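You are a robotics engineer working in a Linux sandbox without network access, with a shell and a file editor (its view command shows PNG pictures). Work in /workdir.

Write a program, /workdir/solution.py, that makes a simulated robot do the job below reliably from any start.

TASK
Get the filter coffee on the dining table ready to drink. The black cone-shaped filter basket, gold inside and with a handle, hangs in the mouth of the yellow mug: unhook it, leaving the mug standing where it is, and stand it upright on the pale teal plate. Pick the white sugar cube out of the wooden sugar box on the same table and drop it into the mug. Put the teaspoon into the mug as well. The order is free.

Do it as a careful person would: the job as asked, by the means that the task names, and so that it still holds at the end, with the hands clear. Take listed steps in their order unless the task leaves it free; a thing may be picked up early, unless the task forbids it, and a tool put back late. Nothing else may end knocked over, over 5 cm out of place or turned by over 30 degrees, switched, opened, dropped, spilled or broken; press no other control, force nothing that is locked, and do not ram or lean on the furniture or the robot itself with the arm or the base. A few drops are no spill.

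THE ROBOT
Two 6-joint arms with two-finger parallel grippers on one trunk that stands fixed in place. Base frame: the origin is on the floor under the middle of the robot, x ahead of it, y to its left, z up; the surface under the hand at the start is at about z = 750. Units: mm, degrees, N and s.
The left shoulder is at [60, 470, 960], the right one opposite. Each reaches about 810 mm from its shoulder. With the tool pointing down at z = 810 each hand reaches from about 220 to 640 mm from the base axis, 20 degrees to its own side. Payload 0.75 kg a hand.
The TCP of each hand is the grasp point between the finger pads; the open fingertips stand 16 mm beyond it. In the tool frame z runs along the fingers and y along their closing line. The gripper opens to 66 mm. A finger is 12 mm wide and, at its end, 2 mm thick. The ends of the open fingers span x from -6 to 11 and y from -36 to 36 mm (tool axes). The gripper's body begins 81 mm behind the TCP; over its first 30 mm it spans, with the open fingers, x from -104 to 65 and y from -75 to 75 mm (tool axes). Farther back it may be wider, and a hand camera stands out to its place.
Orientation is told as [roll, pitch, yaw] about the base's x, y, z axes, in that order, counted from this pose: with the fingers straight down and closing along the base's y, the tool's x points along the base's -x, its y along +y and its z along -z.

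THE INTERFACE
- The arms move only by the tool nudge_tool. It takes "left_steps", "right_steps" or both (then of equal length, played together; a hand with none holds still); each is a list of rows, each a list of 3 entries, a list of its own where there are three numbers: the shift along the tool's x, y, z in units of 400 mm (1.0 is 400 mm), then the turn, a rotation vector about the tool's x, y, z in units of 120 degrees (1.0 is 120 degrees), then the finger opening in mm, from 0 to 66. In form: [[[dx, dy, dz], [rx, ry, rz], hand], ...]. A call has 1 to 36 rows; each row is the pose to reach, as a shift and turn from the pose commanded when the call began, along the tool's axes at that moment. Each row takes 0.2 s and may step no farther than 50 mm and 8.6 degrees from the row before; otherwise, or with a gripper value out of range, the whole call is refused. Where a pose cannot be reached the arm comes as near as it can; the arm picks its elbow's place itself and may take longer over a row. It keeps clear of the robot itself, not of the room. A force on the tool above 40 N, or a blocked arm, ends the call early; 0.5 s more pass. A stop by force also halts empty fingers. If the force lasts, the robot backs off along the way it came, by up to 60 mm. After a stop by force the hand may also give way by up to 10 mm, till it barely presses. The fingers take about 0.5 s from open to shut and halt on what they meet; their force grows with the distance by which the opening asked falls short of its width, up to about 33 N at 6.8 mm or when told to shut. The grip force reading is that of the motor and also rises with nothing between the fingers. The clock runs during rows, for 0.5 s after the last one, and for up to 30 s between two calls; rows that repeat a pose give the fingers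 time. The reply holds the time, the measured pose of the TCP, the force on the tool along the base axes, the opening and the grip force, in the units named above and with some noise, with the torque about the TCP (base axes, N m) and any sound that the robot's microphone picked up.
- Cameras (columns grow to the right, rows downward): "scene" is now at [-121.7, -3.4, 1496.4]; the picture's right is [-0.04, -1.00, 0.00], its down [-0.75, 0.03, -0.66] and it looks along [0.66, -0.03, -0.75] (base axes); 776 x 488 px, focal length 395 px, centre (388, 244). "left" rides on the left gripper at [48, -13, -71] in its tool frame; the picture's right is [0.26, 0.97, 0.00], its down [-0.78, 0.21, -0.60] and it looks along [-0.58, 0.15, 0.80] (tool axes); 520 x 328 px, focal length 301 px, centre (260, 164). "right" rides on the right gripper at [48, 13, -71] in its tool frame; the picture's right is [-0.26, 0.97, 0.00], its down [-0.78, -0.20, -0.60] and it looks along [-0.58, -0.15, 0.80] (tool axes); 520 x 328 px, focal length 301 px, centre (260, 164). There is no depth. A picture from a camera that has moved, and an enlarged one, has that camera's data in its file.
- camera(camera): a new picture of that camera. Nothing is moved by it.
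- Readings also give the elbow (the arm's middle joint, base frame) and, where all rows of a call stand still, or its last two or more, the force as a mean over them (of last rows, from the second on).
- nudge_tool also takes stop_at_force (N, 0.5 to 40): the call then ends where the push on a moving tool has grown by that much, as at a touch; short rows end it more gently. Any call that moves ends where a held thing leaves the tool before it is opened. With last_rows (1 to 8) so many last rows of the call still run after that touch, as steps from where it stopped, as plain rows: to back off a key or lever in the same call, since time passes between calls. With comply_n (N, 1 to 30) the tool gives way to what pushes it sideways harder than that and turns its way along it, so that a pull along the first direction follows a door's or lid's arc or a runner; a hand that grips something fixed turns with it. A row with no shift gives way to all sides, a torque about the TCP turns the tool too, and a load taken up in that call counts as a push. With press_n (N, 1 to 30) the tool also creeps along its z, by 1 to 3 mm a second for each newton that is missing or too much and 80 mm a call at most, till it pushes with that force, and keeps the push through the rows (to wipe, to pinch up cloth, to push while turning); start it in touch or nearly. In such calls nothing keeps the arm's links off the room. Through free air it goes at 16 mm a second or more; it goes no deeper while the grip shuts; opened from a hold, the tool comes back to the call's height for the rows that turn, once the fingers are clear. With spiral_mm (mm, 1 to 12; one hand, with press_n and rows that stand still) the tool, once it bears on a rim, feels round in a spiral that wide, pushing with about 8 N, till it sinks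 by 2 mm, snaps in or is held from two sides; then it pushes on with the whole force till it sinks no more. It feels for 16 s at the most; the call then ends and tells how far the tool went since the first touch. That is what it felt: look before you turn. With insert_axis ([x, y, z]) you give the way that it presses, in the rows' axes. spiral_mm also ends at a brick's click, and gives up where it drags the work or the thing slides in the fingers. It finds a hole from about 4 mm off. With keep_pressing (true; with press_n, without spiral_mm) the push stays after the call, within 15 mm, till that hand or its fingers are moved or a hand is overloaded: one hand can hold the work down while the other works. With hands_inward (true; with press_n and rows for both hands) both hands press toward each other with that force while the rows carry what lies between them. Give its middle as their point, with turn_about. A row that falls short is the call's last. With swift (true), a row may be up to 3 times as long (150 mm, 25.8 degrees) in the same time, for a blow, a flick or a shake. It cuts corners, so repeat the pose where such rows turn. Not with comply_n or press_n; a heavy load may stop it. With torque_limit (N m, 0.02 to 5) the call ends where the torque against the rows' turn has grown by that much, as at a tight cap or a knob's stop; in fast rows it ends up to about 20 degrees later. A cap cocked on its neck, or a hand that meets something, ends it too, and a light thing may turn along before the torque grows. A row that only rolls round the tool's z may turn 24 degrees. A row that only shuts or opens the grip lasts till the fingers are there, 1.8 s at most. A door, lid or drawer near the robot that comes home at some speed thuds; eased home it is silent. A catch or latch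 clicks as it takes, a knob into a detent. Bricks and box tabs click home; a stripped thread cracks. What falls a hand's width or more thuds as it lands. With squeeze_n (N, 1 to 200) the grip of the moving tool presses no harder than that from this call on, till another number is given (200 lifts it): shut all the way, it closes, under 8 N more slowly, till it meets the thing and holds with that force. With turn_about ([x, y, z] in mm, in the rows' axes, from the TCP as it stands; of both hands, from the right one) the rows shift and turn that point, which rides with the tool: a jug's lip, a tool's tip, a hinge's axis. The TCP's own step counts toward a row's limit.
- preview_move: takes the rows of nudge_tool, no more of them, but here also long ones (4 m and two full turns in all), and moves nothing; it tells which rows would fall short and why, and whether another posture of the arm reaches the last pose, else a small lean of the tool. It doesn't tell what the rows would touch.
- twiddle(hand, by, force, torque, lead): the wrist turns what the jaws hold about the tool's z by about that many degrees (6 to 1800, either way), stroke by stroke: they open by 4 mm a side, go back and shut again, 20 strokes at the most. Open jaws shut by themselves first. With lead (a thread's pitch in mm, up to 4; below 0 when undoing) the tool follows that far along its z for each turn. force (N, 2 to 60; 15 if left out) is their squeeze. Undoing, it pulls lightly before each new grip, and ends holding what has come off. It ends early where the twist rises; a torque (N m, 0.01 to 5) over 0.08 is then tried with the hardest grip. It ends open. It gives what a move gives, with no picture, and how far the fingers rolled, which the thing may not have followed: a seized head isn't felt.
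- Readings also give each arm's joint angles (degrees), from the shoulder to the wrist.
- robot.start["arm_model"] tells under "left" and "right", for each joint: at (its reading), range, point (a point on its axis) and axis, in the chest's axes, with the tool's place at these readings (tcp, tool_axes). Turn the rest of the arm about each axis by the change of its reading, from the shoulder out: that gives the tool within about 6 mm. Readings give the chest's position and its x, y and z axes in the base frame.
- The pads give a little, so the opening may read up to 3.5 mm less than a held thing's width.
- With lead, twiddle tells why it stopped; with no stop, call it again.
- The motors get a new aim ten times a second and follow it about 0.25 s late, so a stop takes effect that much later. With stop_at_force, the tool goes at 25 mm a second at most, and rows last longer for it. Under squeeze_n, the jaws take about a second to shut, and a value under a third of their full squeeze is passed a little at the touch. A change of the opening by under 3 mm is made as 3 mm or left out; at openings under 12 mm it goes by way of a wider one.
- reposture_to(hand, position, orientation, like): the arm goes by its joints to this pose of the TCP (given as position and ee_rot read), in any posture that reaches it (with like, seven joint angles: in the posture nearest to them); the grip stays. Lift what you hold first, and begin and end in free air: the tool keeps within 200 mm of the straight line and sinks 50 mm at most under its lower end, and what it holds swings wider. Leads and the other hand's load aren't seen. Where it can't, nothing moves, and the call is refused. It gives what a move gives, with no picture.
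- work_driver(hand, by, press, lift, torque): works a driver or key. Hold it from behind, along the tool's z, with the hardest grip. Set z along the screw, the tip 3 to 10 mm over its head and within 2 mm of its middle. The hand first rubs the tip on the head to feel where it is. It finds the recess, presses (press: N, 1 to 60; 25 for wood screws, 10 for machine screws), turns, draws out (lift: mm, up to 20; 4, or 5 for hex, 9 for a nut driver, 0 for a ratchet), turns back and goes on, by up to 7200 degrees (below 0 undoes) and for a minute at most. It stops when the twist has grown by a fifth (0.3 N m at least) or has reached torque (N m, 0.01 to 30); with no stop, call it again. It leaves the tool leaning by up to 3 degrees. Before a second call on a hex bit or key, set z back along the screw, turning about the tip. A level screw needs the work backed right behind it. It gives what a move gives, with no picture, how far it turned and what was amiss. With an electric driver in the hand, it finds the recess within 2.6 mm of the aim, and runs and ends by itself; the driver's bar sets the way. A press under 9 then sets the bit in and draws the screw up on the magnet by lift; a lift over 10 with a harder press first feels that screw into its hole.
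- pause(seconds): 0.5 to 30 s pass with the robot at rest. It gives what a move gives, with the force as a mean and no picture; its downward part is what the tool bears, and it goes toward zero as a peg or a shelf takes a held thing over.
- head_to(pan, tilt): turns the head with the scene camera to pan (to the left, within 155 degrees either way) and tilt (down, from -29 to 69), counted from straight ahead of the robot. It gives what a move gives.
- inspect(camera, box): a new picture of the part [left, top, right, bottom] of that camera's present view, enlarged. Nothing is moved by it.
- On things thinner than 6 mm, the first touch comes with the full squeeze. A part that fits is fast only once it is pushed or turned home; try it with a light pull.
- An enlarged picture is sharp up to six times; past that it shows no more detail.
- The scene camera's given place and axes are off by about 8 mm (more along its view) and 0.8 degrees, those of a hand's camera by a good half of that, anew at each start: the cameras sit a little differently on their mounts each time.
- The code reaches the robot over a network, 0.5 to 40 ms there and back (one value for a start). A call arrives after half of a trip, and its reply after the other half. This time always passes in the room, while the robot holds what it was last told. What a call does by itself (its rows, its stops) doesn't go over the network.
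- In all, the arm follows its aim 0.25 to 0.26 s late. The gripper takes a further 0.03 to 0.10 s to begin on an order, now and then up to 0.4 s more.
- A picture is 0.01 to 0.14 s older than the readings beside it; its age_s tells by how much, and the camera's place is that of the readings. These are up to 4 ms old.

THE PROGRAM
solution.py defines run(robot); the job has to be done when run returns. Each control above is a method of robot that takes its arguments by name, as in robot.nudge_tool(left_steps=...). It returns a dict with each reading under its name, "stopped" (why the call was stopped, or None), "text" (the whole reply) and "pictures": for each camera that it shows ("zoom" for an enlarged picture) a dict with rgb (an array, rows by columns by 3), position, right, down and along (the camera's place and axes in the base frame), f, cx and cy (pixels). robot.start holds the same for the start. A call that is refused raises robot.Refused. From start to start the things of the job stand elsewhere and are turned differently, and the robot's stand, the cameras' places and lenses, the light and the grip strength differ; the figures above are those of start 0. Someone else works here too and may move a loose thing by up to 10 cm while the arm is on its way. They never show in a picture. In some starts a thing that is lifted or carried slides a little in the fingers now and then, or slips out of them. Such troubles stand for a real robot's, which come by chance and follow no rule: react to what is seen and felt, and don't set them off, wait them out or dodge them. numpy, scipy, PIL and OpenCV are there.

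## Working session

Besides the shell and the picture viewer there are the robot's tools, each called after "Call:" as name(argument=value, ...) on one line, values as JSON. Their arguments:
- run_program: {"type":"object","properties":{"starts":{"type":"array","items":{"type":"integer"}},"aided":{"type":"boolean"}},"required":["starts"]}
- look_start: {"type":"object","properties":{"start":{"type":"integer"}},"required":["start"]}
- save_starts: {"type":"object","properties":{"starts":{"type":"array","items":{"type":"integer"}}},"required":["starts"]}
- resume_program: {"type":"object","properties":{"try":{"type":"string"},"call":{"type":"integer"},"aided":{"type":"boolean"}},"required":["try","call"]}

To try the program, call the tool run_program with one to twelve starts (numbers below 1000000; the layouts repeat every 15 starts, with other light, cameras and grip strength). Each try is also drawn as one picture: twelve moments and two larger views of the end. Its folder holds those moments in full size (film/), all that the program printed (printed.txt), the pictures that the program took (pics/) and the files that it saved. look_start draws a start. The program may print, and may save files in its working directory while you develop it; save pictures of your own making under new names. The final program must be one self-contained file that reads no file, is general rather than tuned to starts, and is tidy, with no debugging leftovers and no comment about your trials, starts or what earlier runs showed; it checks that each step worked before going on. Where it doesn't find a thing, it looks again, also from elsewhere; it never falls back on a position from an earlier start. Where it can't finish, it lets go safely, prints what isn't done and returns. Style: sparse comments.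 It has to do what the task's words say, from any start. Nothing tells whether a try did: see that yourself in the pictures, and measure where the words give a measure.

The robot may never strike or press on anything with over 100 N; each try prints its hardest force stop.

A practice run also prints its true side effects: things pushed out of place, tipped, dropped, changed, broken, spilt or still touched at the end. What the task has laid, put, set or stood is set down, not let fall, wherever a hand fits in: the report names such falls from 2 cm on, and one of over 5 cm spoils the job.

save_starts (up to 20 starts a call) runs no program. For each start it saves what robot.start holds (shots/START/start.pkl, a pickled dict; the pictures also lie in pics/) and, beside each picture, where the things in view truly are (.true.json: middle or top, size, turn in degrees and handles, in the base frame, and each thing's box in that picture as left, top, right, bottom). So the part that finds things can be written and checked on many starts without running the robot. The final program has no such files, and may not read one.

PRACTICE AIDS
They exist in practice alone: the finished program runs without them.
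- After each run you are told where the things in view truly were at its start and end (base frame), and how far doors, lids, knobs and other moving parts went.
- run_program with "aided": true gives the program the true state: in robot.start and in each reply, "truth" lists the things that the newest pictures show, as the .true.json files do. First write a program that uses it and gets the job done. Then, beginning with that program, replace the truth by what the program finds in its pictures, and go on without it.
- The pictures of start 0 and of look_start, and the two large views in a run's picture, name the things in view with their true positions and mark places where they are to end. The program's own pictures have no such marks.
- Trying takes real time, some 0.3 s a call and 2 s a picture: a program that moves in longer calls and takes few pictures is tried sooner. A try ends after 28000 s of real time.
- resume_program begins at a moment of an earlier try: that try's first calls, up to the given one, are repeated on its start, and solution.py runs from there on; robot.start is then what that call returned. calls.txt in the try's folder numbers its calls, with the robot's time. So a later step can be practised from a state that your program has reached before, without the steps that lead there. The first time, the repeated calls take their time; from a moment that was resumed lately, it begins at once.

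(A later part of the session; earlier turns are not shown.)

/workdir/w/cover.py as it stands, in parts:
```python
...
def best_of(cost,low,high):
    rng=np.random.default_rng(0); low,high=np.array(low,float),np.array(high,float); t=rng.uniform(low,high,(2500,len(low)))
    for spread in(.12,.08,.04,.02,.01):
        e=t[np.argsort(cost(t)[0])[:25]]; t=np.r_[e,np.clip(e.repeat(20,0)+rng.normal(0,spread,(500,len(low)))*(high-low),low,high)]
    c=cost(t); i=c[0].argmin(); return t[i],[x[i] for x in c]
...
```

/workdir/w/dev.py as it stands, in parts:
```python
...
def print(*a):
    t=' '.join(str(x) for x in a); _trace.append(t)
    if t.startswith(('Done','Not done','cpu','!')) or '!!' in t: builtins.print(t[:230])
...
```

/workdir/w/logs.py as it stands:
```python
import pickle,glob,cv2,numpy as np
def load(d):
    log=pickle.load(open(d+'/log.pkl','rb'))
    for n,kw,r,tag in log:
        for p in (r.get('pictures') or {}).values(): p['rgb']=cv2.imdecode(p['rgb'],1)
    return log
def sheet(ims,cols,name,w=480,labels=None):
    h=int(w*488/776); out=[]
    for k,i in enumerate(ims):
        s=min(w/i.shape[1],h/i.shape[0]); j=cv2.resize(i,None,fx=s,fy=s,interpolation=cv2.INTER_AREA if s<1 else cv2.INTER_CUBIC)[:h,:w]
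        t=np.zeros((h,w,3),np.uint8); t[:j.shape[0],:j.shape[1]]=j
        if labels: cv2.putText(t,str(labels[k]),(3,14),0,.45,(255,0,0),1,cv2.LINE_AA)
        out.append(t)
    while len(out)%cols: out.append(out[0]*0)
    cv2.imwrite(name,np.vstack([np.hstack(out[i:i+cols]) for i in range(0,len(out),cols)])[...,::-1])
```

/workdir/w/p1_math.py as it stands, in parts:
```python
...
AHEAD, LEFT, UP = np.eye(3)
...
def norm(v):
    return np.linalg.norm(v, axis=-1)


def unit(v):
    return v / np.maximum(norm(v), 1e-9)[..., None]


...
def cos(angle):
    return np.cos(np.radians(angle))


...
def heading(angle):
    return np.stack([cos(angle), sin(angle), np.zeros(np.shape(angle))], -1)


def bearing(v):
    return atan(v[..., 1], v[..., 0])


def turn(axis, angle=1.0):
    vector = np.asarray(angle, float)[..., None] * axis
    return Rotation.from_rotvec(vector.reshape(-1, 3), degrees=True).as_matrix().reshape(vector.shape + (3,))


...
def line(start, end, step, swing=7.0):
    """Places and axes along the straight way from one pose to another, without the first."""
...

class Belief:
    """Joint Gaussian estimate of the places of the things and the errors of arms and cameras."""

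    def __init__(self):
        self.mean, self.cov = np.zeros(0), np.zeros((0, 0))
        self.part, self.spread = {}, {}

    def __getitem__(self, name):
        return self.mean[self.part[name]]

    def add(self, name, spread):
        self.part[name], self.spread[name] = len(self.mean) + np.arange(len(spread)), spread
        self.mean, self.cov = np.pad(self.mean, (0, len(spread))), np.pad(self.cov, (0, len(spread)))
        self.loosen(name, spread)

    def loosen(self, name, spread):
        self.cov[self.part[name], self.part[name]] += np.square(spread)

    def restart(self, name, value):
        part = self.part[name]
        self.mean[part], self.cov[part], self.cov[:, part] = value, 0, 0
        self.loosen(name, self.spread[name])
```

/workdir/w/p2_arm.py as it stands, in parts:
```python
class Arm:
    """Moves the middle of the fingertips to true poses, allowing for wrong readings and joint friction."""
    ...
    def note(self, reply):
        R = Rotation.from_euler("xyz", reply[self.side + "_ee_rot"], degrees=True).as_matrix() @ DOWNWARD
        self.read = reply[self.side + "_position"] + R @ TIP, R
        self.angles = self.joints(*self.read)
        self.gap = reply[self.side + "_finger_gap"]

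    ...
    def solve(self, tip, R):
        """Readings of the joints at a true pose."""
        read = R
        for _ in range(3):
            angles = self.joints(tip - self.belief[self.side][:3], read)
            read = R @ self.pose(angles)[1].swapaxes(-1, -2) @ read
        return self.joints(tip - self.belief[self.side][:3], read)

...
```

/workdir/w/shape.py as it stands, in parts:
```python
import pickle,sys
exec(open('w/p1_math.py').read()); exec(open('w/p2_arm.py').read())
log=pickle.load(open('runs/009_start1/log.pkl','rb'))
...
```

View /workdir/w/a.png

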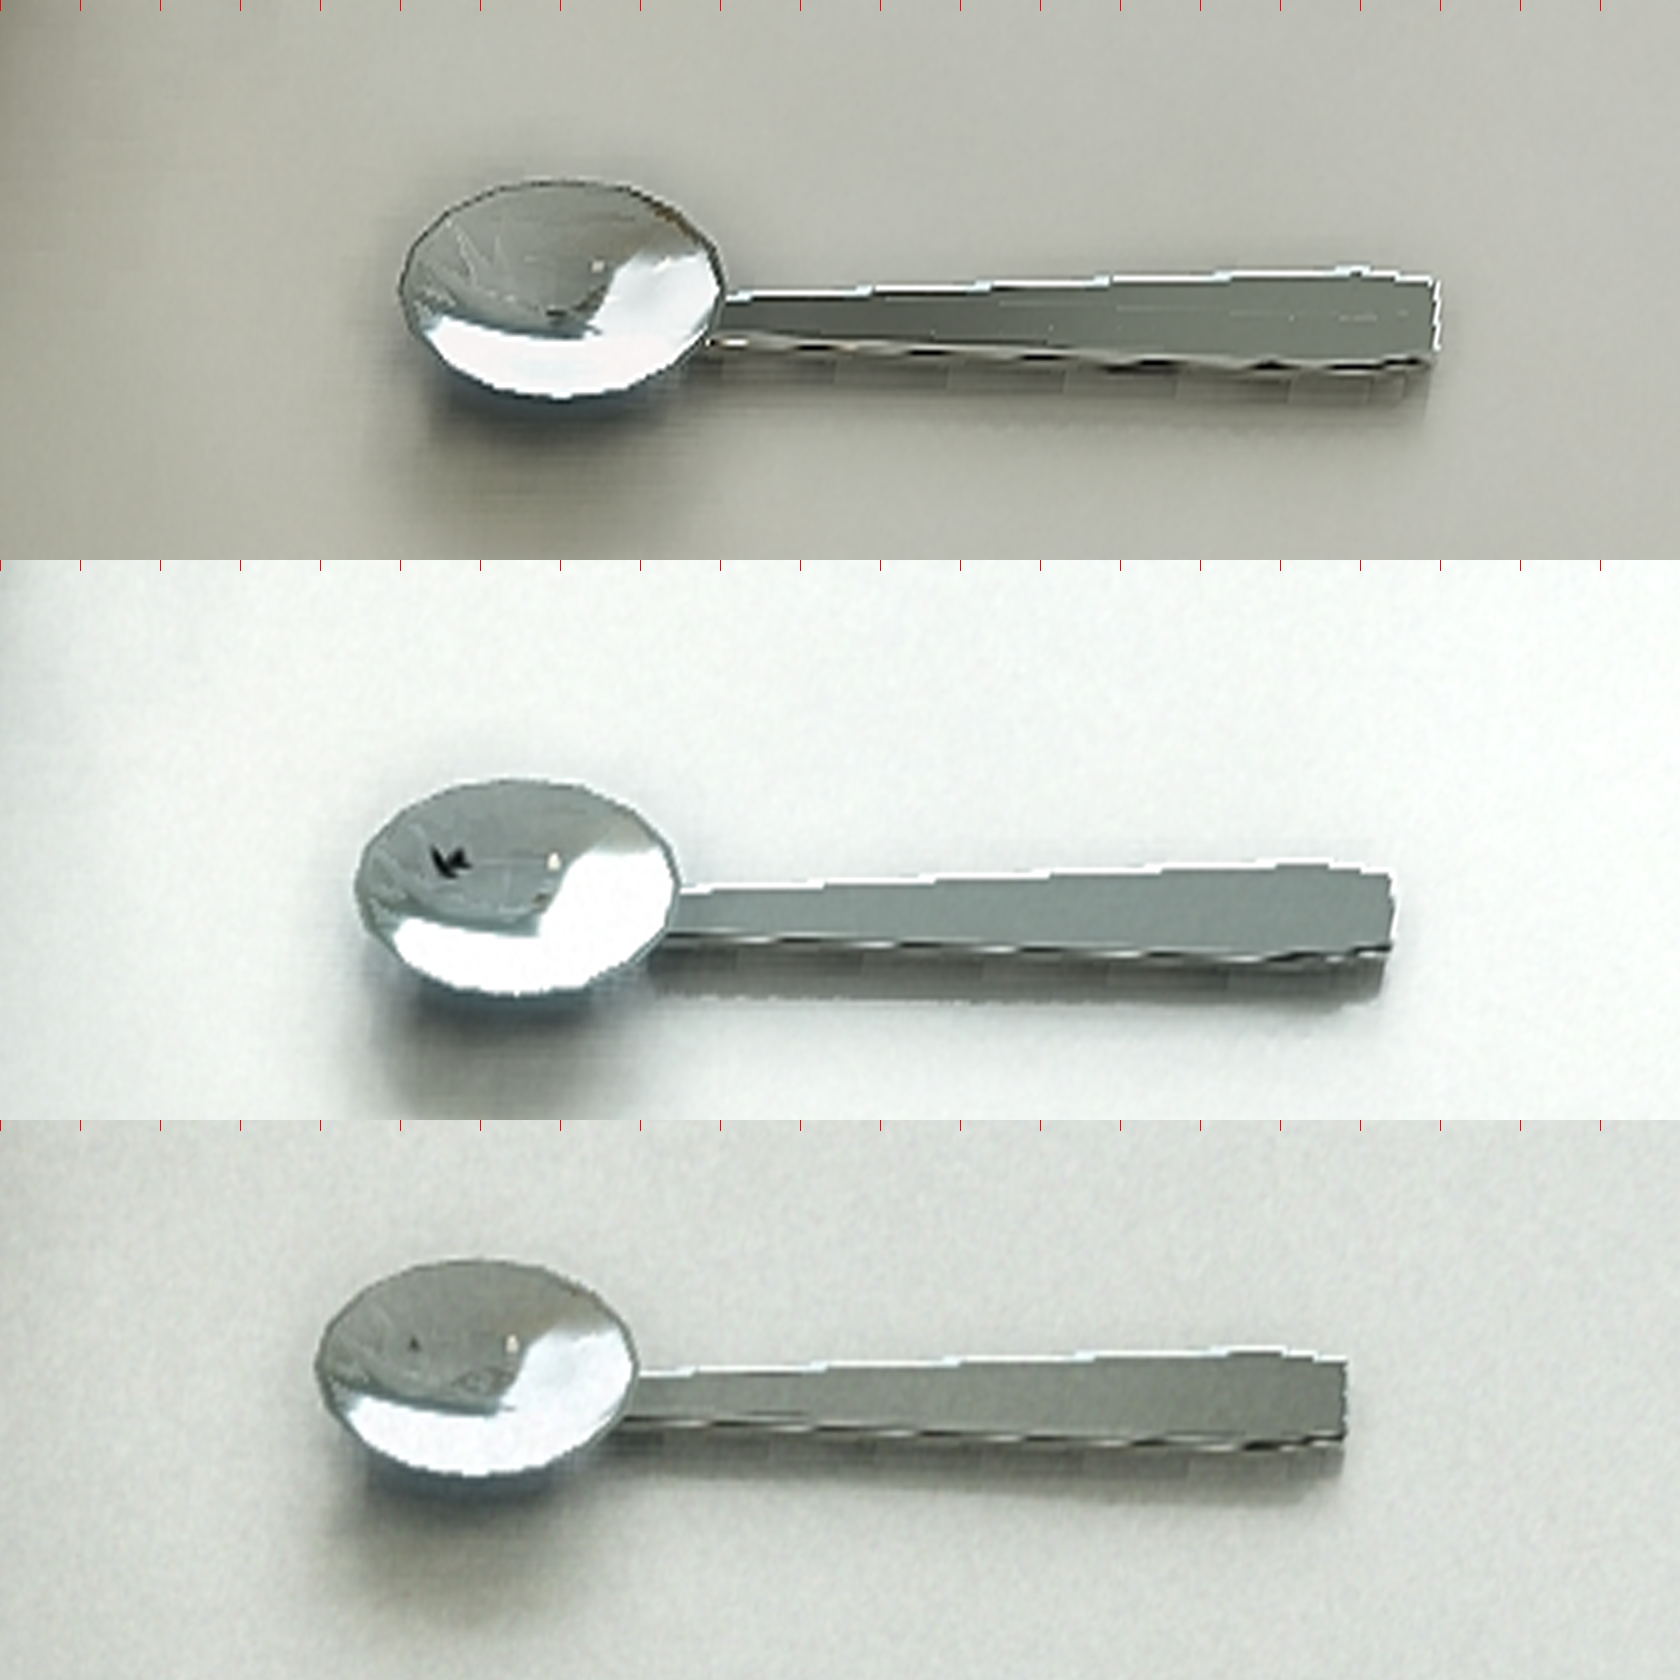

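```bash
cd /workdir; cp w/p1_math.py w/old/p1_a.py; cp w/p3_things.py w/old/p3_a.py; cp w/p5_job.py w/old/p5_a.py; cp w/p2_arm.py w/old/p2_a.py
python - <<'E'
s=open('w/p1_math.py').read()
s=s[:s.index('class Belief:')]
s+='''def best_of(cost, low, high, count=2500):
    """Random search for the values within bounds that cost least; gives them and their cost."""
    chance, low, high = np.random.default_rng(0), np.array(low, float), np.array(high, float)
    trials = chance.uniform(low, high, (count, len(low)))
    for spread in (0.12, 0.08, 0.04, 0.02, 0.01, 0.005):
        best = trials[np.argsort(cost(trials))[:25]]
        trials = np.r_[best, chance.normal(best.repeat(20, 0), spread * (high - low)).clip(low, high)]
    costs = cost(trials)
    return trials[costs.argmin()], costs.min()


class Belief:
    """Joint Gaussian estimate of the places of the things and the errors of arms and cameras."""

    def __init__(self):
        self.mean, self.cov, self.part = np.zeros(0), np.zeros((0, 0)), {}

    def __getitem__(self, name):
        return self.mean[self.part[name]]

    def __setitem__(self, name, value):
        self.mean[self.part[name]] = value

    def add(self, name, spread):
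        self.part[name] = len(self.mean) + np.arange(len(spread))
        self.mean, self.cov = np.pad(self.mean, (0, len(spread))), np.pad(self.cov, (0, len(spread)))
        self.loosen(name, spread)

    def loosen(self, name, spread):
        self.cov[self.part[name], self.part[name]] += np.square(spread)

    def restart(self, name, value, spread):
        self[name], self.cov[self.part[name]], self.cov[:, self.part[name]] = value, 0, 0
        self.loosen(name, spread)

    def state(self):
        return self.mean.copy(), self.cov.copy()

    def linearise(self, measure, names):
        value = measure()
        slopes = np.zeros((len(value), len(self.mean)))
        for i in np.concatenate([self.part[name] for name in names]):
            self.mean[i] += 0.01
            slopes[:, i] = (measure() - value) / 0.01
            self.mean[i] -= 0.01
        return value, slopes

    def update(self, prior, misfits, names):
        """One step of an iterated Kalman update, for misfits in units of their noise."""
        (mean, cov), (value, slopes) = prior, self.linearise(misfits, names)
        self.cov = np.linalg.solve(np.eye(len(mean)) + cov @ slopes.T @ slopes, cov)
        self.mean = mean + self.cov @ slopes.T @ (slopes @ (self.mean - mean) - value)


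'''
open('w/p1_math.py','w').write(s)
E
cat > w/p3_things.py <<'E'
# Weights of log red, green and blue that give a step of about 1 into a thing across a clear edge.
ANY, LIGHT, DARK, YELLOW, TEAL, WOOD = range(6)
CONTRASTS = np.array([[3, 3, 3], [3, 3, 3], [-1, -1, -1], [2, 2, -4], [-10, 5, 5], [7, 0, -7]], np.float32)


def ring(radius, height):
    return heading(np.arange(0, 360, 7.5)) * radius + UP * height


def rectangle(half, height):
    return np.array([[1, 1, 0], [-1, 1, 0], [-1, -1, 0], [1, -1, 0]]) * np.r_[half, 0] + UP * height


def silhouette(points, eye):
    toward = unit(eye - points.mean(0))
    right = unit(np.cross([0.01, 0.02, 1], toward))
    seen = (points - eye) @ np.c_[right, np.cross(toward, right), -toward]
    flat = seen[:, :2] / np.maximum(seen[:, 2:], 1)
    return points[cv2.convexHull(flat.astype(np.float32), returnPoints=False)[:, 0]]


def trace(corners, count, contrast):
    """Evenly spaced rows of point, direction and contrast, anticlockwise round a closed line."""
    steps = corners - np.roll(corners, 1, 0)
    ends = norm(steps).cumsum()
    marks = (np.arange(count) + 0.5) * ends[-1] / count
    i = np.searchsorted(ends, marks)
    return np.c_[corners[i] - unit(steps[i]) * (ends[i] - marks)[:, None], unit(steps[i]), np.full(count, contrast)]


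def solid_distance(beside, above):
    return np.where((beside > 0) & (above > 0), np.hypot(beside, above), np.maximum(beside, above))


def cylinder_distance(points, radius, top):
    return solid_distance(norm(points[..., :2]) - radius, points[..., 2] - top)


class Thing:
    """A thing of known shape. Its place in the belief is the middle of its foot, two leans and a heading."""

    SPREAD = 40, 40, 0.5, 0.3, 0.3, 20
    STEP, ROUGH = 3, 0.8  # pitch of the search, error of the outline
    SYMMETRY, YAW_STEP = 1, 1

    def __init__(self, belief):
        self.name, self.belief, self.known = type(self).__name__.lower(), belief, False
        belief.add(self.name, self.SPREAD)

    def frame(self, place=None):
        place = self.belief[self.name] if place is None else place
        return place[:3], turn(np.r_[place[3:5], 0]) @ turn(UP, place[5])

    @property
    def origin(self):
        return self.belief[self.name][:3]

    def placed(self, points):
        origin, R = self.frame()
        return origin + points @ R.T

    def distance(self, points):
        origin, R = self.frame()
        return self.own_distance((points - origin) @ R)

    def outline(self, eye, detail=1, place=None):
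        """Points on the edges that show from there and their directions, in its own frame, and their contrasts."""
        origin, R = self.frame(place)
        rows = np.concatenate([trace(corners, count * detail, contrast)
                               for corners, count, contrast in self.edges((eye - origin) @ R)])
        return rows[:, :3], rows[:, 3:6], rows[:, 6].astype(int)


class Basket(Thing):
    HEIGHT, RIM, SLOPE = 80.5, 58.2, 12
    BODY = np.r_[ring(59.5, HEIGHT), ring(42.2, 0)]
    SPREAD = 40, 40, 3, 4, 4, 0

    def edges(self, eye):
        return (silhouette(self.BODY, eye), 32, DARK), (ring(56.8, self.HEIGHT), 32, YELLOW)

    def own_distance(self, points):
        return cylinder_distance(points, 92, self.HEIGHT)


class Mug(Thing):
    HEIGHT, RADIUS = 92, 37.5
    BODY = np.r_[ring(RADIUS, HEIGHT), ring(RADIUS, 0)]

    def edges(self, eye):
        return (silhouette(self.BODY, eye), 36, YELLOW), (ring(36, self.HEIGHT), 16, ANY)

    def own_distance(self, points):
        return np.minimum(cylinder_distance(points, self.RADIUS, self.HEIGHT), cylinder_distance(points, 74, 78))


class Plate(Thing):
    HEIGHT, WELL, RADIUS = 14.6, 6, 95
    BODY = ring(RADIUS, HEIGHT)

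    def edges(self, eye):
        return ((self.BODY, 48, TEAL),)

    def own_distance(self, points):
        return cylinder_distance(points, self.RADIUS, self.HEIGHT)


class Box(Thing):
    HEIGHT, FLOOR = 54, 6
    OUTER, INNER = np.array([84.5, 54.1]), np.array([80, 48.6])
    BODY, MOUTH = np.r_[rectangle(OUTER, HEIGHT), rectangle(OUTER, 0)], rectangle(INNER, HEIGHT)
    STEP, SYMMETRY, YAW_STEP = 4, 180, 5

    def edges(self, eye):
        return (silhouette(self.BODY, eye), 36, WOOD), (self.MOUTH, 24, ANY)

    def own_distance(self, points):
        beside = np.maximum((abs(points[..., :2]) - self.OUTER).max(-1), (self.INNER - abs(points[..., :2])).min(-1))
        return solid_distance(beside, points[..., 2] - self.HEIGHT)


class Cube(Thing):
    HEIGHT, HALF = 12, 8
    BODY = np.r_[rectangle([HALF, HALF], HEIGHT), rectangle([HALF, HALF], 0)]
    STEP, ROUGH, SYMMETRY, YAW_STEP = 1.5, 0.4, 90, 10

    def edges(self, eye):
        return (silhouette(self.BODY, eye), 16, ANY), (rectangle([7.6, 7.6], self.HEIGHT - 0.4), 16, LIGHT)

    def own_distance(self, points):
        return solid_distance((abs(points[..., :2]) - self.HALF).max(-1), points[..., 2] - self.HEIGHT)


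class Spoon(Thing):
    HEIGHT, LENGTH = 7, 131
    BOWL = ring([20.2, 13, 0], 6.6) + [45.2, 0, 0]
    HANDLE = np.array([[25, -2.8], [25, 2.8], [-56, 5.7], [-65.5, 4.5], [-65.5, -4.5], [-56, -5.7]])
    HANDLE = np.c_[HANDLE, np.full(6, 2.3)]
    BODY = np.r_[BOWL, HANDLE]
    STEP, ROUGH, SYMMETRY, YAW_STEP = 2, 0.5, 360, 4

    def edges(self, eye):
        return (self.BOWL, 18, ANY), (self.HANDLE, 32, ANY)


E
cat > w/p4_see.py <<'E'
def sample(image, pixels):
    return cv2.remap(image, pixels.astype(np.float32), None, cv2.INTER_LINEAR)


def slopes_of(image, blur):
    """Change across and down, scaled to the height of a sharp step."""
    smooth = cv2.GaussianBlur(image, (0, 0), blur)
    return [cv2.Sobel(smooth, -1, *way, scale=np.hypot(blur, 0.9) / 3.2) for way in ((1, 0), (0, 1))]


class View:
    """A picture, with the camera's true pose as a function of the belief."""

    def __init__(self, picture, camera, name):
        self.camera, self.name = camera, name
        self.logs = np.log(picture["rgb"].astype(np.float32) + 25)
        self.size = np.array(self.logs.shape[1::-1])
        self.focal, self.centre = picture["f"], np.array([picture["cx"], picture["cy"]]) - 0.5
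        self.hidden = []  # polygons, and whether each covers the view or opens it again

    def project(self, points, camera=None):
        eye, axes = camera or self.camera()
        seen = (points - eye) @ axes
        return self.centre + self.focal * seen[..., :2] / np.maximum(seen[..., 2:], 1)

    def scale(self, points):
        eye, axes = self.camera()
        return self.focal / np.maximum((points - eye) @ axes[:, 2], 30)

    def normals(self, points, directions):
        """Pixels of points on an outline, and the way into it."""
        pixels, farther = self.project(np.array([points, points + 0.1 * directions]))
        return pixels, unit(farther - pixels) @ [[0, -1], [1, 0]]

    def free(self, hidden=()):
        mask = np.ones(self.size[::-1], np.uint8)
        for corners, covers in (*hidden, *self.hidden):
            cv2.fillConvexPoly(mask, cv2.convexHull(self.project(corners).round().astype(np.int32)), int(not covers))
        return cv2.erode(mask, np.ones((7, 7)), borderValue=0).astype(np.float32)

    def evidence(self, contrast, free, shrink):
        """For 16 ways into a thing: maps of how much each pixel speaks for or against such an edge near it."""
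        image = cv2.resize(self.logs @ CONTRASTS[contrast], None, fx=shrink, fy=shrink, interpolation=cv2.INTER_AREA)
        free = cv2.resize(free, image.shape[::-1], interpolation=cv2.INTER_AREA)
        across, down = slopes_of(image, 0.7)
        steep, way = np.hypot(across, down), np.arctan2(down, across)
        floor = 1.5 * np.median(steep)
        strength = np.clip((steep - floor) / (steep + 0.3), 0, 1) * (free > 0.99)
        maps = []
        for angle in np.arange(16, dtype=np.float32) * np.pi / 8:
            agreement = np.cos(way - angle)
            agreement = abs(agreement) if contrast == ANY else agreement.clip(0)
            maps.append(cv2.dilate(strength * agreement**8, np.ones((3, 3))))
        return [(maps[k] - np.maximum(maps[k - 4], maps[k - 12]) / 2 - 0.2) * free for k in range(16)]

    def search(self, thing, free, places, reach, penalty):
        """Slides the outline over a grid round each of the places; gives the best place and its score."""
        eye, axes = self.camera()
        shrink = min(1, 2 / thing.STEP / np.median(self.scale(places[:, :3] + UP * thing.HEIGHT)))
        lens = np.r_[shrink * np.c_[self.focal * np.eye(2), self.centre + 0.5 - 0.5 / shrink], [UP]] @ axes.T
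        marks = np.arange(-reach, reach + 0.1, thing.STEP)
        grid = np.stack(np.meshgrid(marks, marks, [0]), -1)[:, :, 0]
        maps, best = {}, (None, -np.inf)
        for place in places:
            origin, R = thing.frame(place)
            points, directions, contrasts = thing.outline(eye, place=place)
            points = origin + points @ R.T
            ways = (bearing(self.normals(points, directions @ R.T)[1]) / 22.5).round().astype(int) % 16
            scores = np.zeros(grid.shape[:2], np.float32)
            for point, way, contrast in zip(points + grid[0, 0] - eye, ways, contrasts):
                if contrast not in maps:
                    maps[contrast] = self.evidence(contrast, free, shrink)
                warp = lens @ np.c_[AHEAD * thing.STEP, LEFT * thing.STEP, point]
                scores += cv2.warpPerspective(maps[contrast][way], warp, scores.shape, flags=cv2.WARP_INVERSE_MAP)
            scores = scores / len(points) - penalty(origin + grid)
            if scores.max() > best[1]:
                best = place + np.r_[grid.reshape(-1, 3)[scores.argmax()], 0, 0, 0], scores.max()
        return best

    def match(self, thing, free, slopes, reach):
        """Finds the edge beside each point of the outline; gives their misfits and the shares seen and borne out."""
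        own, directions, contrasts = thing.outline(self.camera()[0], detail=3)
        pixels, normals = self.normals(thing.placed(own), directions @ thing.frame()[1].T)
        scale = self.scale(thing.placed(own))
        rough = np.hypot(thing.ROUGH * scale, 0.7)
        reach = np.maximum(reach * scale, 3 * rough)
        shares = np.linspace(-1, 1, 61)
        probes = pixels[:, None] + (shares * reach[:, None])[..., None] * normals[:, None]
        across, down = ((sample(slope, probes) * CONTRASTS[contrasts][:, None]).sum(-1) for slope in slopes)
        inward = across * normals[:, :1] + down * normals[:, 1:]
        inward = np.where(contrasts[:, None] == ANY, abs(inward), inward)
        peaks = (inward >= np.roll(inward, 1, 1)) & (inward > np.roll(inward, -1, 1)) & (abs(shares) < 1)
        clear = sample(free, probes) > 0.99
        strength = (inward - abs(down * normals[:, :1] - across * normals[:, 1:])).clip(0) * peaks * clear
        chosen = (np.sqrt(strength) * np.exp(-shares**2)).argmax(1)
        rows = np.arange(len(own))
        edges, strength, miss = probes[rows, chosen], strength[rows, chosen], shares[chosen] * reach
        trust = strength.clip(0, 0.5) * 2 / (1 + (3 * miss / reach)**2)
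        weights = np.sqrt(trust * 16 / len(own)) / rough

        def misfits():
            return ((self.project(thing.placed(own)) - edges) * normals).sum(1) * weights

        borne_out = (strength > 0.25) & (abs(miss) < 1.5 * rough)
        return misfits, clear[:, 30].mean(), borne_out.sum() / max(1, clear[:, 30].sum())


def pose_of(picture):
    axes = Rotation.from_matrix(np.c_[picture["right"], picture["down"], picture["along"]]).as_matrix()
    return np.array(picture["position"], float), axes


class HandCamera:
    """Knows where a camera sits on its hand, from how the fingers look in its pictures."""

    def __init__(self, arm):
        self.arm, self.start = arm, arm.robot.start["pictures"][arm.side]
        (eye, axes), (tip, R) = pose_of(self.start), arm.read
        self.told, self.axes = (eye - tip) @ R, R.T @ axes
        self.seat, self.seat_cost = self.told, 0

    def pose(self):
        tip, R = self.arm.pose()
        return tip + R @ self.seat, R @ self.axes

    def finger_corners(self, side):
        """Corners of a fingertip and the ways of the edges that run back from them, from the tips' middle."""
        corners = np.array([[5, 2.45, 0], [5, 0, 0], [-4.5, 0, 0], [-1.24, 2.04, -17.34]]) + LEFT * self.arm.gap / 2
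        ways = np.array([[0.21, 0.42, -1], [0.193, 0.108, -1], [-0.37, 0.1, -1]])
        return corners * [1, side, 1], ways * [1, side, 1]

    def seat_by_fingers(self, view):
        lines = []
        for side in (-1, 1):
            (outer, near, far, hole), (outer_way, near_way, far_way) = self.finger_corners(side)
            lines += [np.linspace(near, far, 10), np.linspace(outer, outer + 24 * outer_way, 16),
                      np.linspace(far, far + 26 * far_way, 16), np.linspace(hole, hole + 14 * far_way, 10),
                      np.linspace(hole, hole + 8 * near_way, 8)]
        points = np.concatenate([line[1:-1] for line in lines])
        farther = np.concatenate([line[2:] for line in lines])
        camera = self.told, self.axes
        normals = unit(view.project(farther, camera) - view.project(points, camera)) @ [[0, -1], [1, 0]]
        slopes = slopes_of(view.logs.mean(-1), 2.5)

        def cost(shifts):
            pixels = view.project(points - (shifts @ self.axes.T)[:, None], camera)
            inward = abs(sum(sample(slope, pixels) * normal for slope, normal in zip(slopes, normals.T)))
            return -(inward / (inward + 0.3)).mean(-1)

        shift, least = best_of(cost, (-12, -12, -28), (12, 12, 28), 12000)
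        if least < self.seat_cost:
            self.seat, self.seat_cost = self.told + self.axes @ shift, least

    def view(self, picture):
        view = View(picture, self.pose, self.arm.side)
        return view

    def fingers(self):
        tip, R = self.arm.pose()
        shapes = []
        for side in (-1, 1):
            corners, ways = self.finger_corners(side)
            shapes.append(tip + np.r_[corners, corners[0] + 62 * ways[0], corners[2] + 80 * ways[2],
                                      corners[1] + 80 * ways[1]] @ R.T)
        return shapes


E
cat > w/t9.py <<'E'
import sys,time; sys.path.insert(0,'w')
from logs import *
for f in('p1_math','p2_arm','p3_things','p4_see'): exec(open(f'w/{f}.py').read())
np.set_printoptions(precision=1,suppress=True,linewidth=200)
ims=[]
for d in sorted(glob.glob('runs/00[67]_*')):
    log=load(d)
    class Rb: start=log[0][2]
    b=Belief(); arms={s:Arm(Rb,s,b) for s in('left','right')}; cams={s:HandCamera(arms[s]) for s in arms}; res={s:[] for s in arms}
    for n,kw,r,tag in log[1:]:
        if 'left_position' in r:
            for a in arms.values(): a.note(r)
        if n=='camera' and kw['camera']!='scene' and len(res[kw['camera']])<6:
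            s=kw['camera']; c=cams[s]; p=r['pictures'][s]; v=c.view(p); c.seat_cost=0; t=time.time(); c.seat_by_fingers(v)
            res[s].append('%s %.2f'%((c.seat-c.told)@c.axes,c.seat_cost))
            if len(ims)<20 and len(res[s]) in(1,2,5): ims.append((p['rgb']*(v.free([(f,True) for f in c.fingers()])[...,None]*.5+.5)+[0,0,0]).astype(np.uint8)|(np.uint8([80,0,0])*(v.free([(f,True) for f in c.fingers()])[...,None]<.5)))
    for s in arms: print(d[9:],s[0],' '.join(res[s]))
print(time.time()-t); sheet(ims,4,'w/a.png')
E
python w/t9.py
```

```text
Traceback (most recent call last):
  File "/workdir/w/t9.py", line 16, in <module>
    if len(ims)<20 and len(res[s]) in(1,2,5): ims.append((p['rgb']*(v.free([(f,True) for f in c.fingers()])[...,None]*.5+.5)+[0,0,0]).astype(np.uint8)|(np.uint8([80,0,0])*(v.free([(f,True) for f in c.fingers()])[...,None]<.5)))
                                                                                              ~~~~~~~~~^^
  File "<string>", line 163, in fingers
ValueError: all the input arrays must have same number of dimensions, but the array at index 0 has 2 dimension(s) and the array at index 1 has 1 dimension(s)
```

View /workdir/w/a.png

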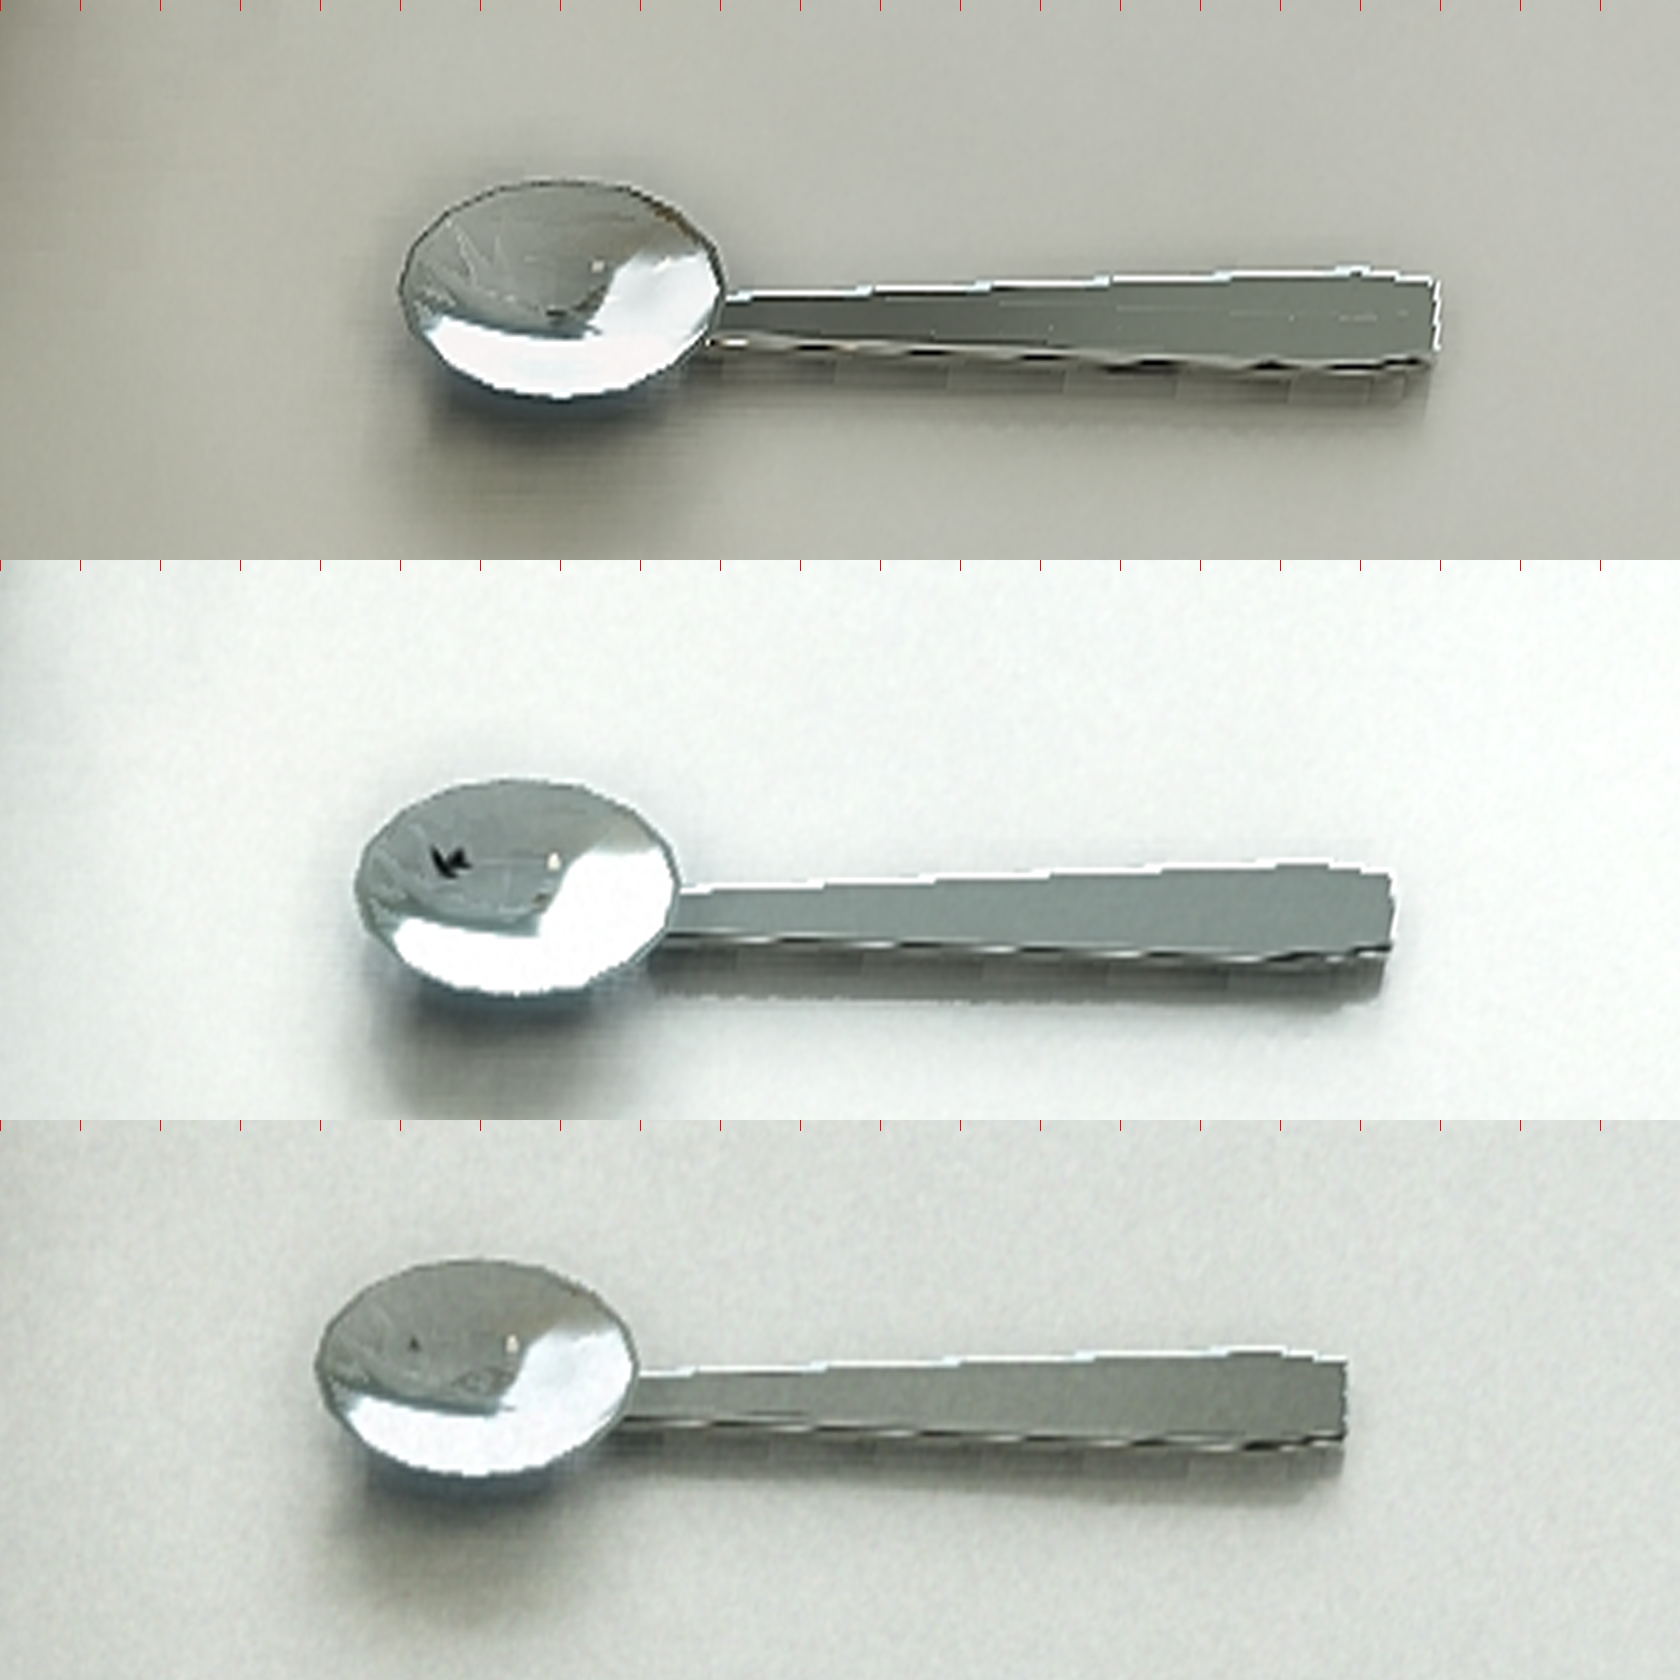

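```bash
cd /workdir; python - <<'E'
s=open('w/p4_see.py').read()
s=s.replace('''            shapes.append(tip + np.r_[corners, corners[0] + 62 * ways[0], corners[2] + 80 * ways[2],
                                      corners[1] + 80 * ways[1]] @ R.T)
''','''            shapes.append(tip + np.r_[corners, corners[:3] + ways * [[62], [80], [80]]] @ R.T)
''')
open('w/p4_see.py','w').write(s)
E
python w/t9.py
```

```text
start0 l [ 0.7 -2.2  5.3] -0.66 [ 0.6 -2.6  6.2] -0.63 [ 0.6 -2.3  5.9] -0.64 [ 0.5 -2.5  6. ] -0.62 [ 1.3 -9.9 13.3] -0.49 [ 0.6 -2.5  6.2] -0.49
start0 r [ 6.6 -0.8 15.7] -0.76 [ 6.5 -0.7 15.3] -0.65 [ 6.5 -0.7 15.4] -0.68 [ 6.5 -0.7 15.4] -0.67
start10 l [-3.  -2.9 -1.9] -0.70 [-2.6 -3.9  2. ] -0.65 [-2.5 -3.8  1.6] -0.60 [-2.6 -3.8  1.6] -0.59 [-2.6 -3.7  1.2] -0.59
start10 r [ 0.1 -2.1  9.6] -0.76 [ 0.  -2.2  9.4] -0.63 [ 0.  -1.9  8.9] -0.63 [ 0.1 -2.5 10.1] -0.58 [ 0.1 -1.9  8.7] -0.64 [ 0.1 -2.1  9.3] -0.69
start11 l [ 0.8 -1.9  7.5] -0.71 [ 0.7 -1.9  7.7] -0.55 [ 0.7 -2.   7.8] -0.62 [ 0.7 -2.3  8.4] -0.65 [ 0.7 -2.3  8.4] -0.61 [ 0.6 -2.2  8. ] -0.55
start11 r [-2.2  3.5 -1.2] -0.77 [-2.3  3.4 -0.8] -0.66 [-2.2  3.3 -0.6] -0.69 [-2.2  3.4 -0.8] -0.69
start12 l [ 1.4  0.3 -5.2] -0.69 [ 1.3 -0.1 -4.2] -0.62 [ 1.4  0.3 -4.9] -0.64 [ 1.3  0.2 -4.8] -0.64 [ 1.3  0.  -4.6] -0.57 [ 1.4  0.1 -4.9] -0.58
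start12 r [-2.4 -6.  -1.8] -0.73 [-2.3 -5.9 -2.6] -0.62 [-2.3 -6.1 -2. ] -0.67 [-2.3 -6.  -2.2] -0.66
start13 l [ 4.5 -4.9  7.2] -0.64 [ 4.4 -5.1  7.5] -0.63 [ 4.5 -5.   7.5] -0.65 [ 4.5 -5.1  7.6] -0.61 [ 4.4 -5.   7.2] -0.58 [ 4.4 -4.9  7. ] -0.55
start13 r [  3.    0.1 -13.4] -0.74 [  3.1   0.9 -16.4] -0.69 [  3.2   0.6 -15.8] -0.69 [  3.2   0.5 -15.8] -0.69
start14 l [-4.1  0.4  6.9] -0.68 [-4.1  0.4  6.6] -0.55 [-4.   0.1  6.9] -0.58 [-4.1 -0.   7.4] -0.66 [-4.1  0.4  6.5] -0.49 [-4.1  0.4  6.6] -0.49
start14 r [ 0.1 -6.5 -6.6] -0.74 [ 0.3 -6.1 -8.7] -0.60 [ 0.3 -6.1 -8.6] -0.65 [ 0.3 -6.2 -8.3] -0.64 [ 0.3 -6.  -8.7] -0.59 [ 0.3 -6.2 -8.4] -0.64
start2 l [ 2.  -0.1 -0.1] -0.67 [ 2.  -0.3  0.4] -0.64 [1.9 0.1 0. ] -0.60 [ 1.9 -0.2  0.2] -0.67 [ 2.  -0.3  0.4] -0.58 [ 2.   0.  -0.3] -0.49
start2 r [-2.3 -2.6 -5.7] -0.73 [-2.2 -2.1 -7.3] -0.64 [-2.2 -2.8 -5.7] -0.68 [-2.2 -2.8 -5.6] -0.69 [-2.2 -2.7 -5.7] -0.68 [-2.2 -2.7 -5.8] -0.68
start25 l [ 3.8 -2.3  4.4] -0.69 [ 3.9 -2.8  6.1] -0.62 [ 3.7 -2.6  4.7] -0.57
start25 r [ 3.1  1.7 -0.8] -0.75 [ 3.1  1.5 -0.4] -0.60 [ 3.2  1.7 -0.7] -0.61 [ 3.9 -4.9 19.7] -0.58 [ 3.7  2.5 -3.7] -0.64 [ 3.2  1.7 -0.7] -0.67
start3 l [ 1.5 -0.5  3.3] -0.67 [ 1.3 -0.8  3.7] -0.59 [ 1.4 -0.5  3.1] -0.62 [ 1.3 -0.8  3.8] -0.65 [ 1.3 -0.7  3.5] -0.47 [ 1.3 -0.4  2.9] -0.48
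start3 r [-0.8  0.2  0.1] -0.75 [-0.8  0.4 -0.2] -0.62 [-0.8  0.1  0.2] -0.67 [-0.8  0.2 -0.1] -0.66
start4 l [-3.4 -1.5  3.2] -0.67 [-3.5 -1.7  3.6] -0.62 [-3.4 -1.6  3.3] -0.62 [-3.4 -1.6  3.2] -0.66 [-3.1 -2.2  5.1] -0.53 [-3.1 -1.8  4.2] -0.51
start4 r [-0.7 -3.8 -0.2] -0.76 [-0.8 -4.   0.3] -0.65 [-0.8 -3.9  0.1] -0.69 [-0.8 -3.9  0. ] -0.69
start5 l [  4.   -4.7 -19.7] -0.67 [  3.8  -4.8 -20.1] -0.66 [  3.8  -4.8 -19.8] -0.61 [  3.9  -4.9 -19.5] -0.64 [  3.9  -5.  -18.9] -0.60 [  4.3  -5.4 -16. ] -0.53
start5 r [-2.9  2.5  1.9] -0.74 [-2.9  2.4  1.9] -0.59 [-2.8  2.4  2.1] -0.66 [-2.9  2.3  2.1] -0.67
start7 l [ 3.9 -1.4  5.5] -0.66 [ 3.8 -1.4  5.4] -0.64 [ 3.8 -1.5  5.4] -0.63 [ 3.8 -1.4  5.2] -0.60 [ 3.8 -1.5  5.6] -0.50 [ 3.8 -1.1  4.5] -0.50
start7 r [2.6 1.1 2.3] -0.75 [2.6 1.3 1.8] -0.66 [2.6 1.1 2.4] -0.69 [2.6 1.2 2.2] -0.68
start8 l [ 1.5 -5.3  0.1] -0.68 [ 1.4 -5.6  0.8] -0.67 [ 1.3 -4.9 -0. ] -0.58 [ 1.4 -5.3  0.2] -0.61 [ 1.4 -5.3  0. ] -0.60 [ 1.4 -5.  -0.7] -0.51
start8 r [ 3.9 -0.2 -2.8] -0.74 [ 4.  -0.1 -2.9] -0.65 [ 3.9 -0.5 -2.1] -0.68 [ 3.9 -0.4 -2.2] -0.68
start9 l [  0.   -6.7 -13.1] -0.64 [ -0.3  -6.5 -14.6] -0.58 [ 0.5 -7.4 -8.9] -0.49 [ 0.5 -7.5 -8.7] -0.52 [ 0.4 -7.4 -9.2] -0.46
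start9 r [-2.9 -6.3 -1.7] -0.74 [-2.8 -6.4 -1.2] -0.65 [-2.9 -6.7 -1. ] -0.64 [-2.8 -6.9 -0.3] -0.64 [-2.9 -6.3 -1.8] -0.64 [-2.8 -6.5 -1.3] -0.70
0.08879947662353516
```

```bash
cd /workdir; python - <<'E'
s=open('w/p4_see.py').read()
s=s.replace('''        slopes = slopes_of(view.logs.mean(-1), 2.5)
''','''        slopes = slopes_of(view.logs.mean(-1), 2.5)
        ways = np.array([self.axes[:, 0], self.axes[:, 1], -unit(self.told)])
''').replace("(shifts @ self.axes.T)[:, None]","(shifts @ ways)[:, None]").replace("self.told + self.axes @ shift","self.told + shift @ ways").replace("(-12, -12, -28), (12, 12, 28), 12000","(-15, -15, -28), (15, 15, 28), 12000")
open('w/p4_see.py','w').write(s)
E
python w/t9.py | grep -E "start(0|9|25|5|13) "
```

```text
start0 l [ 0.7 -2.2  5.5] -0.66 [ 0.6 -2.6  6.3] -0.63 [ 0.6 -2.4  6. ] -0.64 [ 0.5 -2.6  6.2] -0.62 [ 1.3 -9.9 13.4] -0.49 [ 0.6 -2.6  6.3] -0.49
start0 r [ 6.6 -0.8 15.7] -0.76 [ 6.5 -0.7 15.4] -0.65 [ 6.5 -0.6 15.2] -0.68 [ 6.5 -0.8 15.5] -0.67
start13 l [ 4.6 -4.9  7.2] -0.64 [ 4.4 -5.1  7.6] -0.63 [ 4.5 -5.   7.3] -0.65 [ 4.5 -5.1  7.4] -0.61 [ 4.4 -5.   7.1] -0.58 [ 4.4 -4.9  7. ] -0.55
start13 r [  3.    0.1 -13.5] -0.74 [  3.2   0.9 -16.5] -0.69 [  3.2   0.6 -15.9] -0.69 [  3.2   0.6 -15.8] -0.69
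start25 l [ 3.8 -2.3  4.4] -0.69 [ 3.9 -2.8  6.1] -0.62 [ 3.7 -2.5  4.8] -0.57
start25 r [ 3.1  1.7 -0.7] -0.75 [ 3.1  1.5 -0.4] -0.60 [ 3.2  1.8 -0.8] -0.61 [ 3.9 -4.9 19.8] -0.58 [ 3.7  2.6 -3.6] -0.64 [ 3.2  1.7 -0.8] -0.67
start5 l [  4.   -4.6 -19.9] -0.67 [  3.8  -4.8 -19.9] -0.66 [  3.8  -4.8 -19.9] -0.61 [  3.9  -5.  -19.5] -0.64 [  3.9  -5.  -18.9] -0.60 [  4.2  -5.4 -16. ] -0.53
start5 r [-2.9  2.5  1.8] -0.74 [-2.9  2.5  1.8] -0.59 [-2.9  2.3  2.2] -0.66 [-2.9  2.4  1.9] -0.67
start9 l [  0.   -6.8 -13. ] -0.64 [ -0.3  -6.4 -14.7] -0.58 [ 0.5 -7.3 -8.9] -0.49 [ 0.4 -7.4 -8.7] -0.52 [ 0.5 -7.3 -9.3] -0.47
start9 r [-2.9 -6.3 -1.5] -0.74 [-2.9 -6.5 -1.2] -0.65 [-2.9 -6.6 -1. ] -0.64 [-2.8 -6.9 -0.4] -0.64 [-2.9 -6.2 -2. ] -0.64 [-2.9 -6.5 -1.3] -0.70
```

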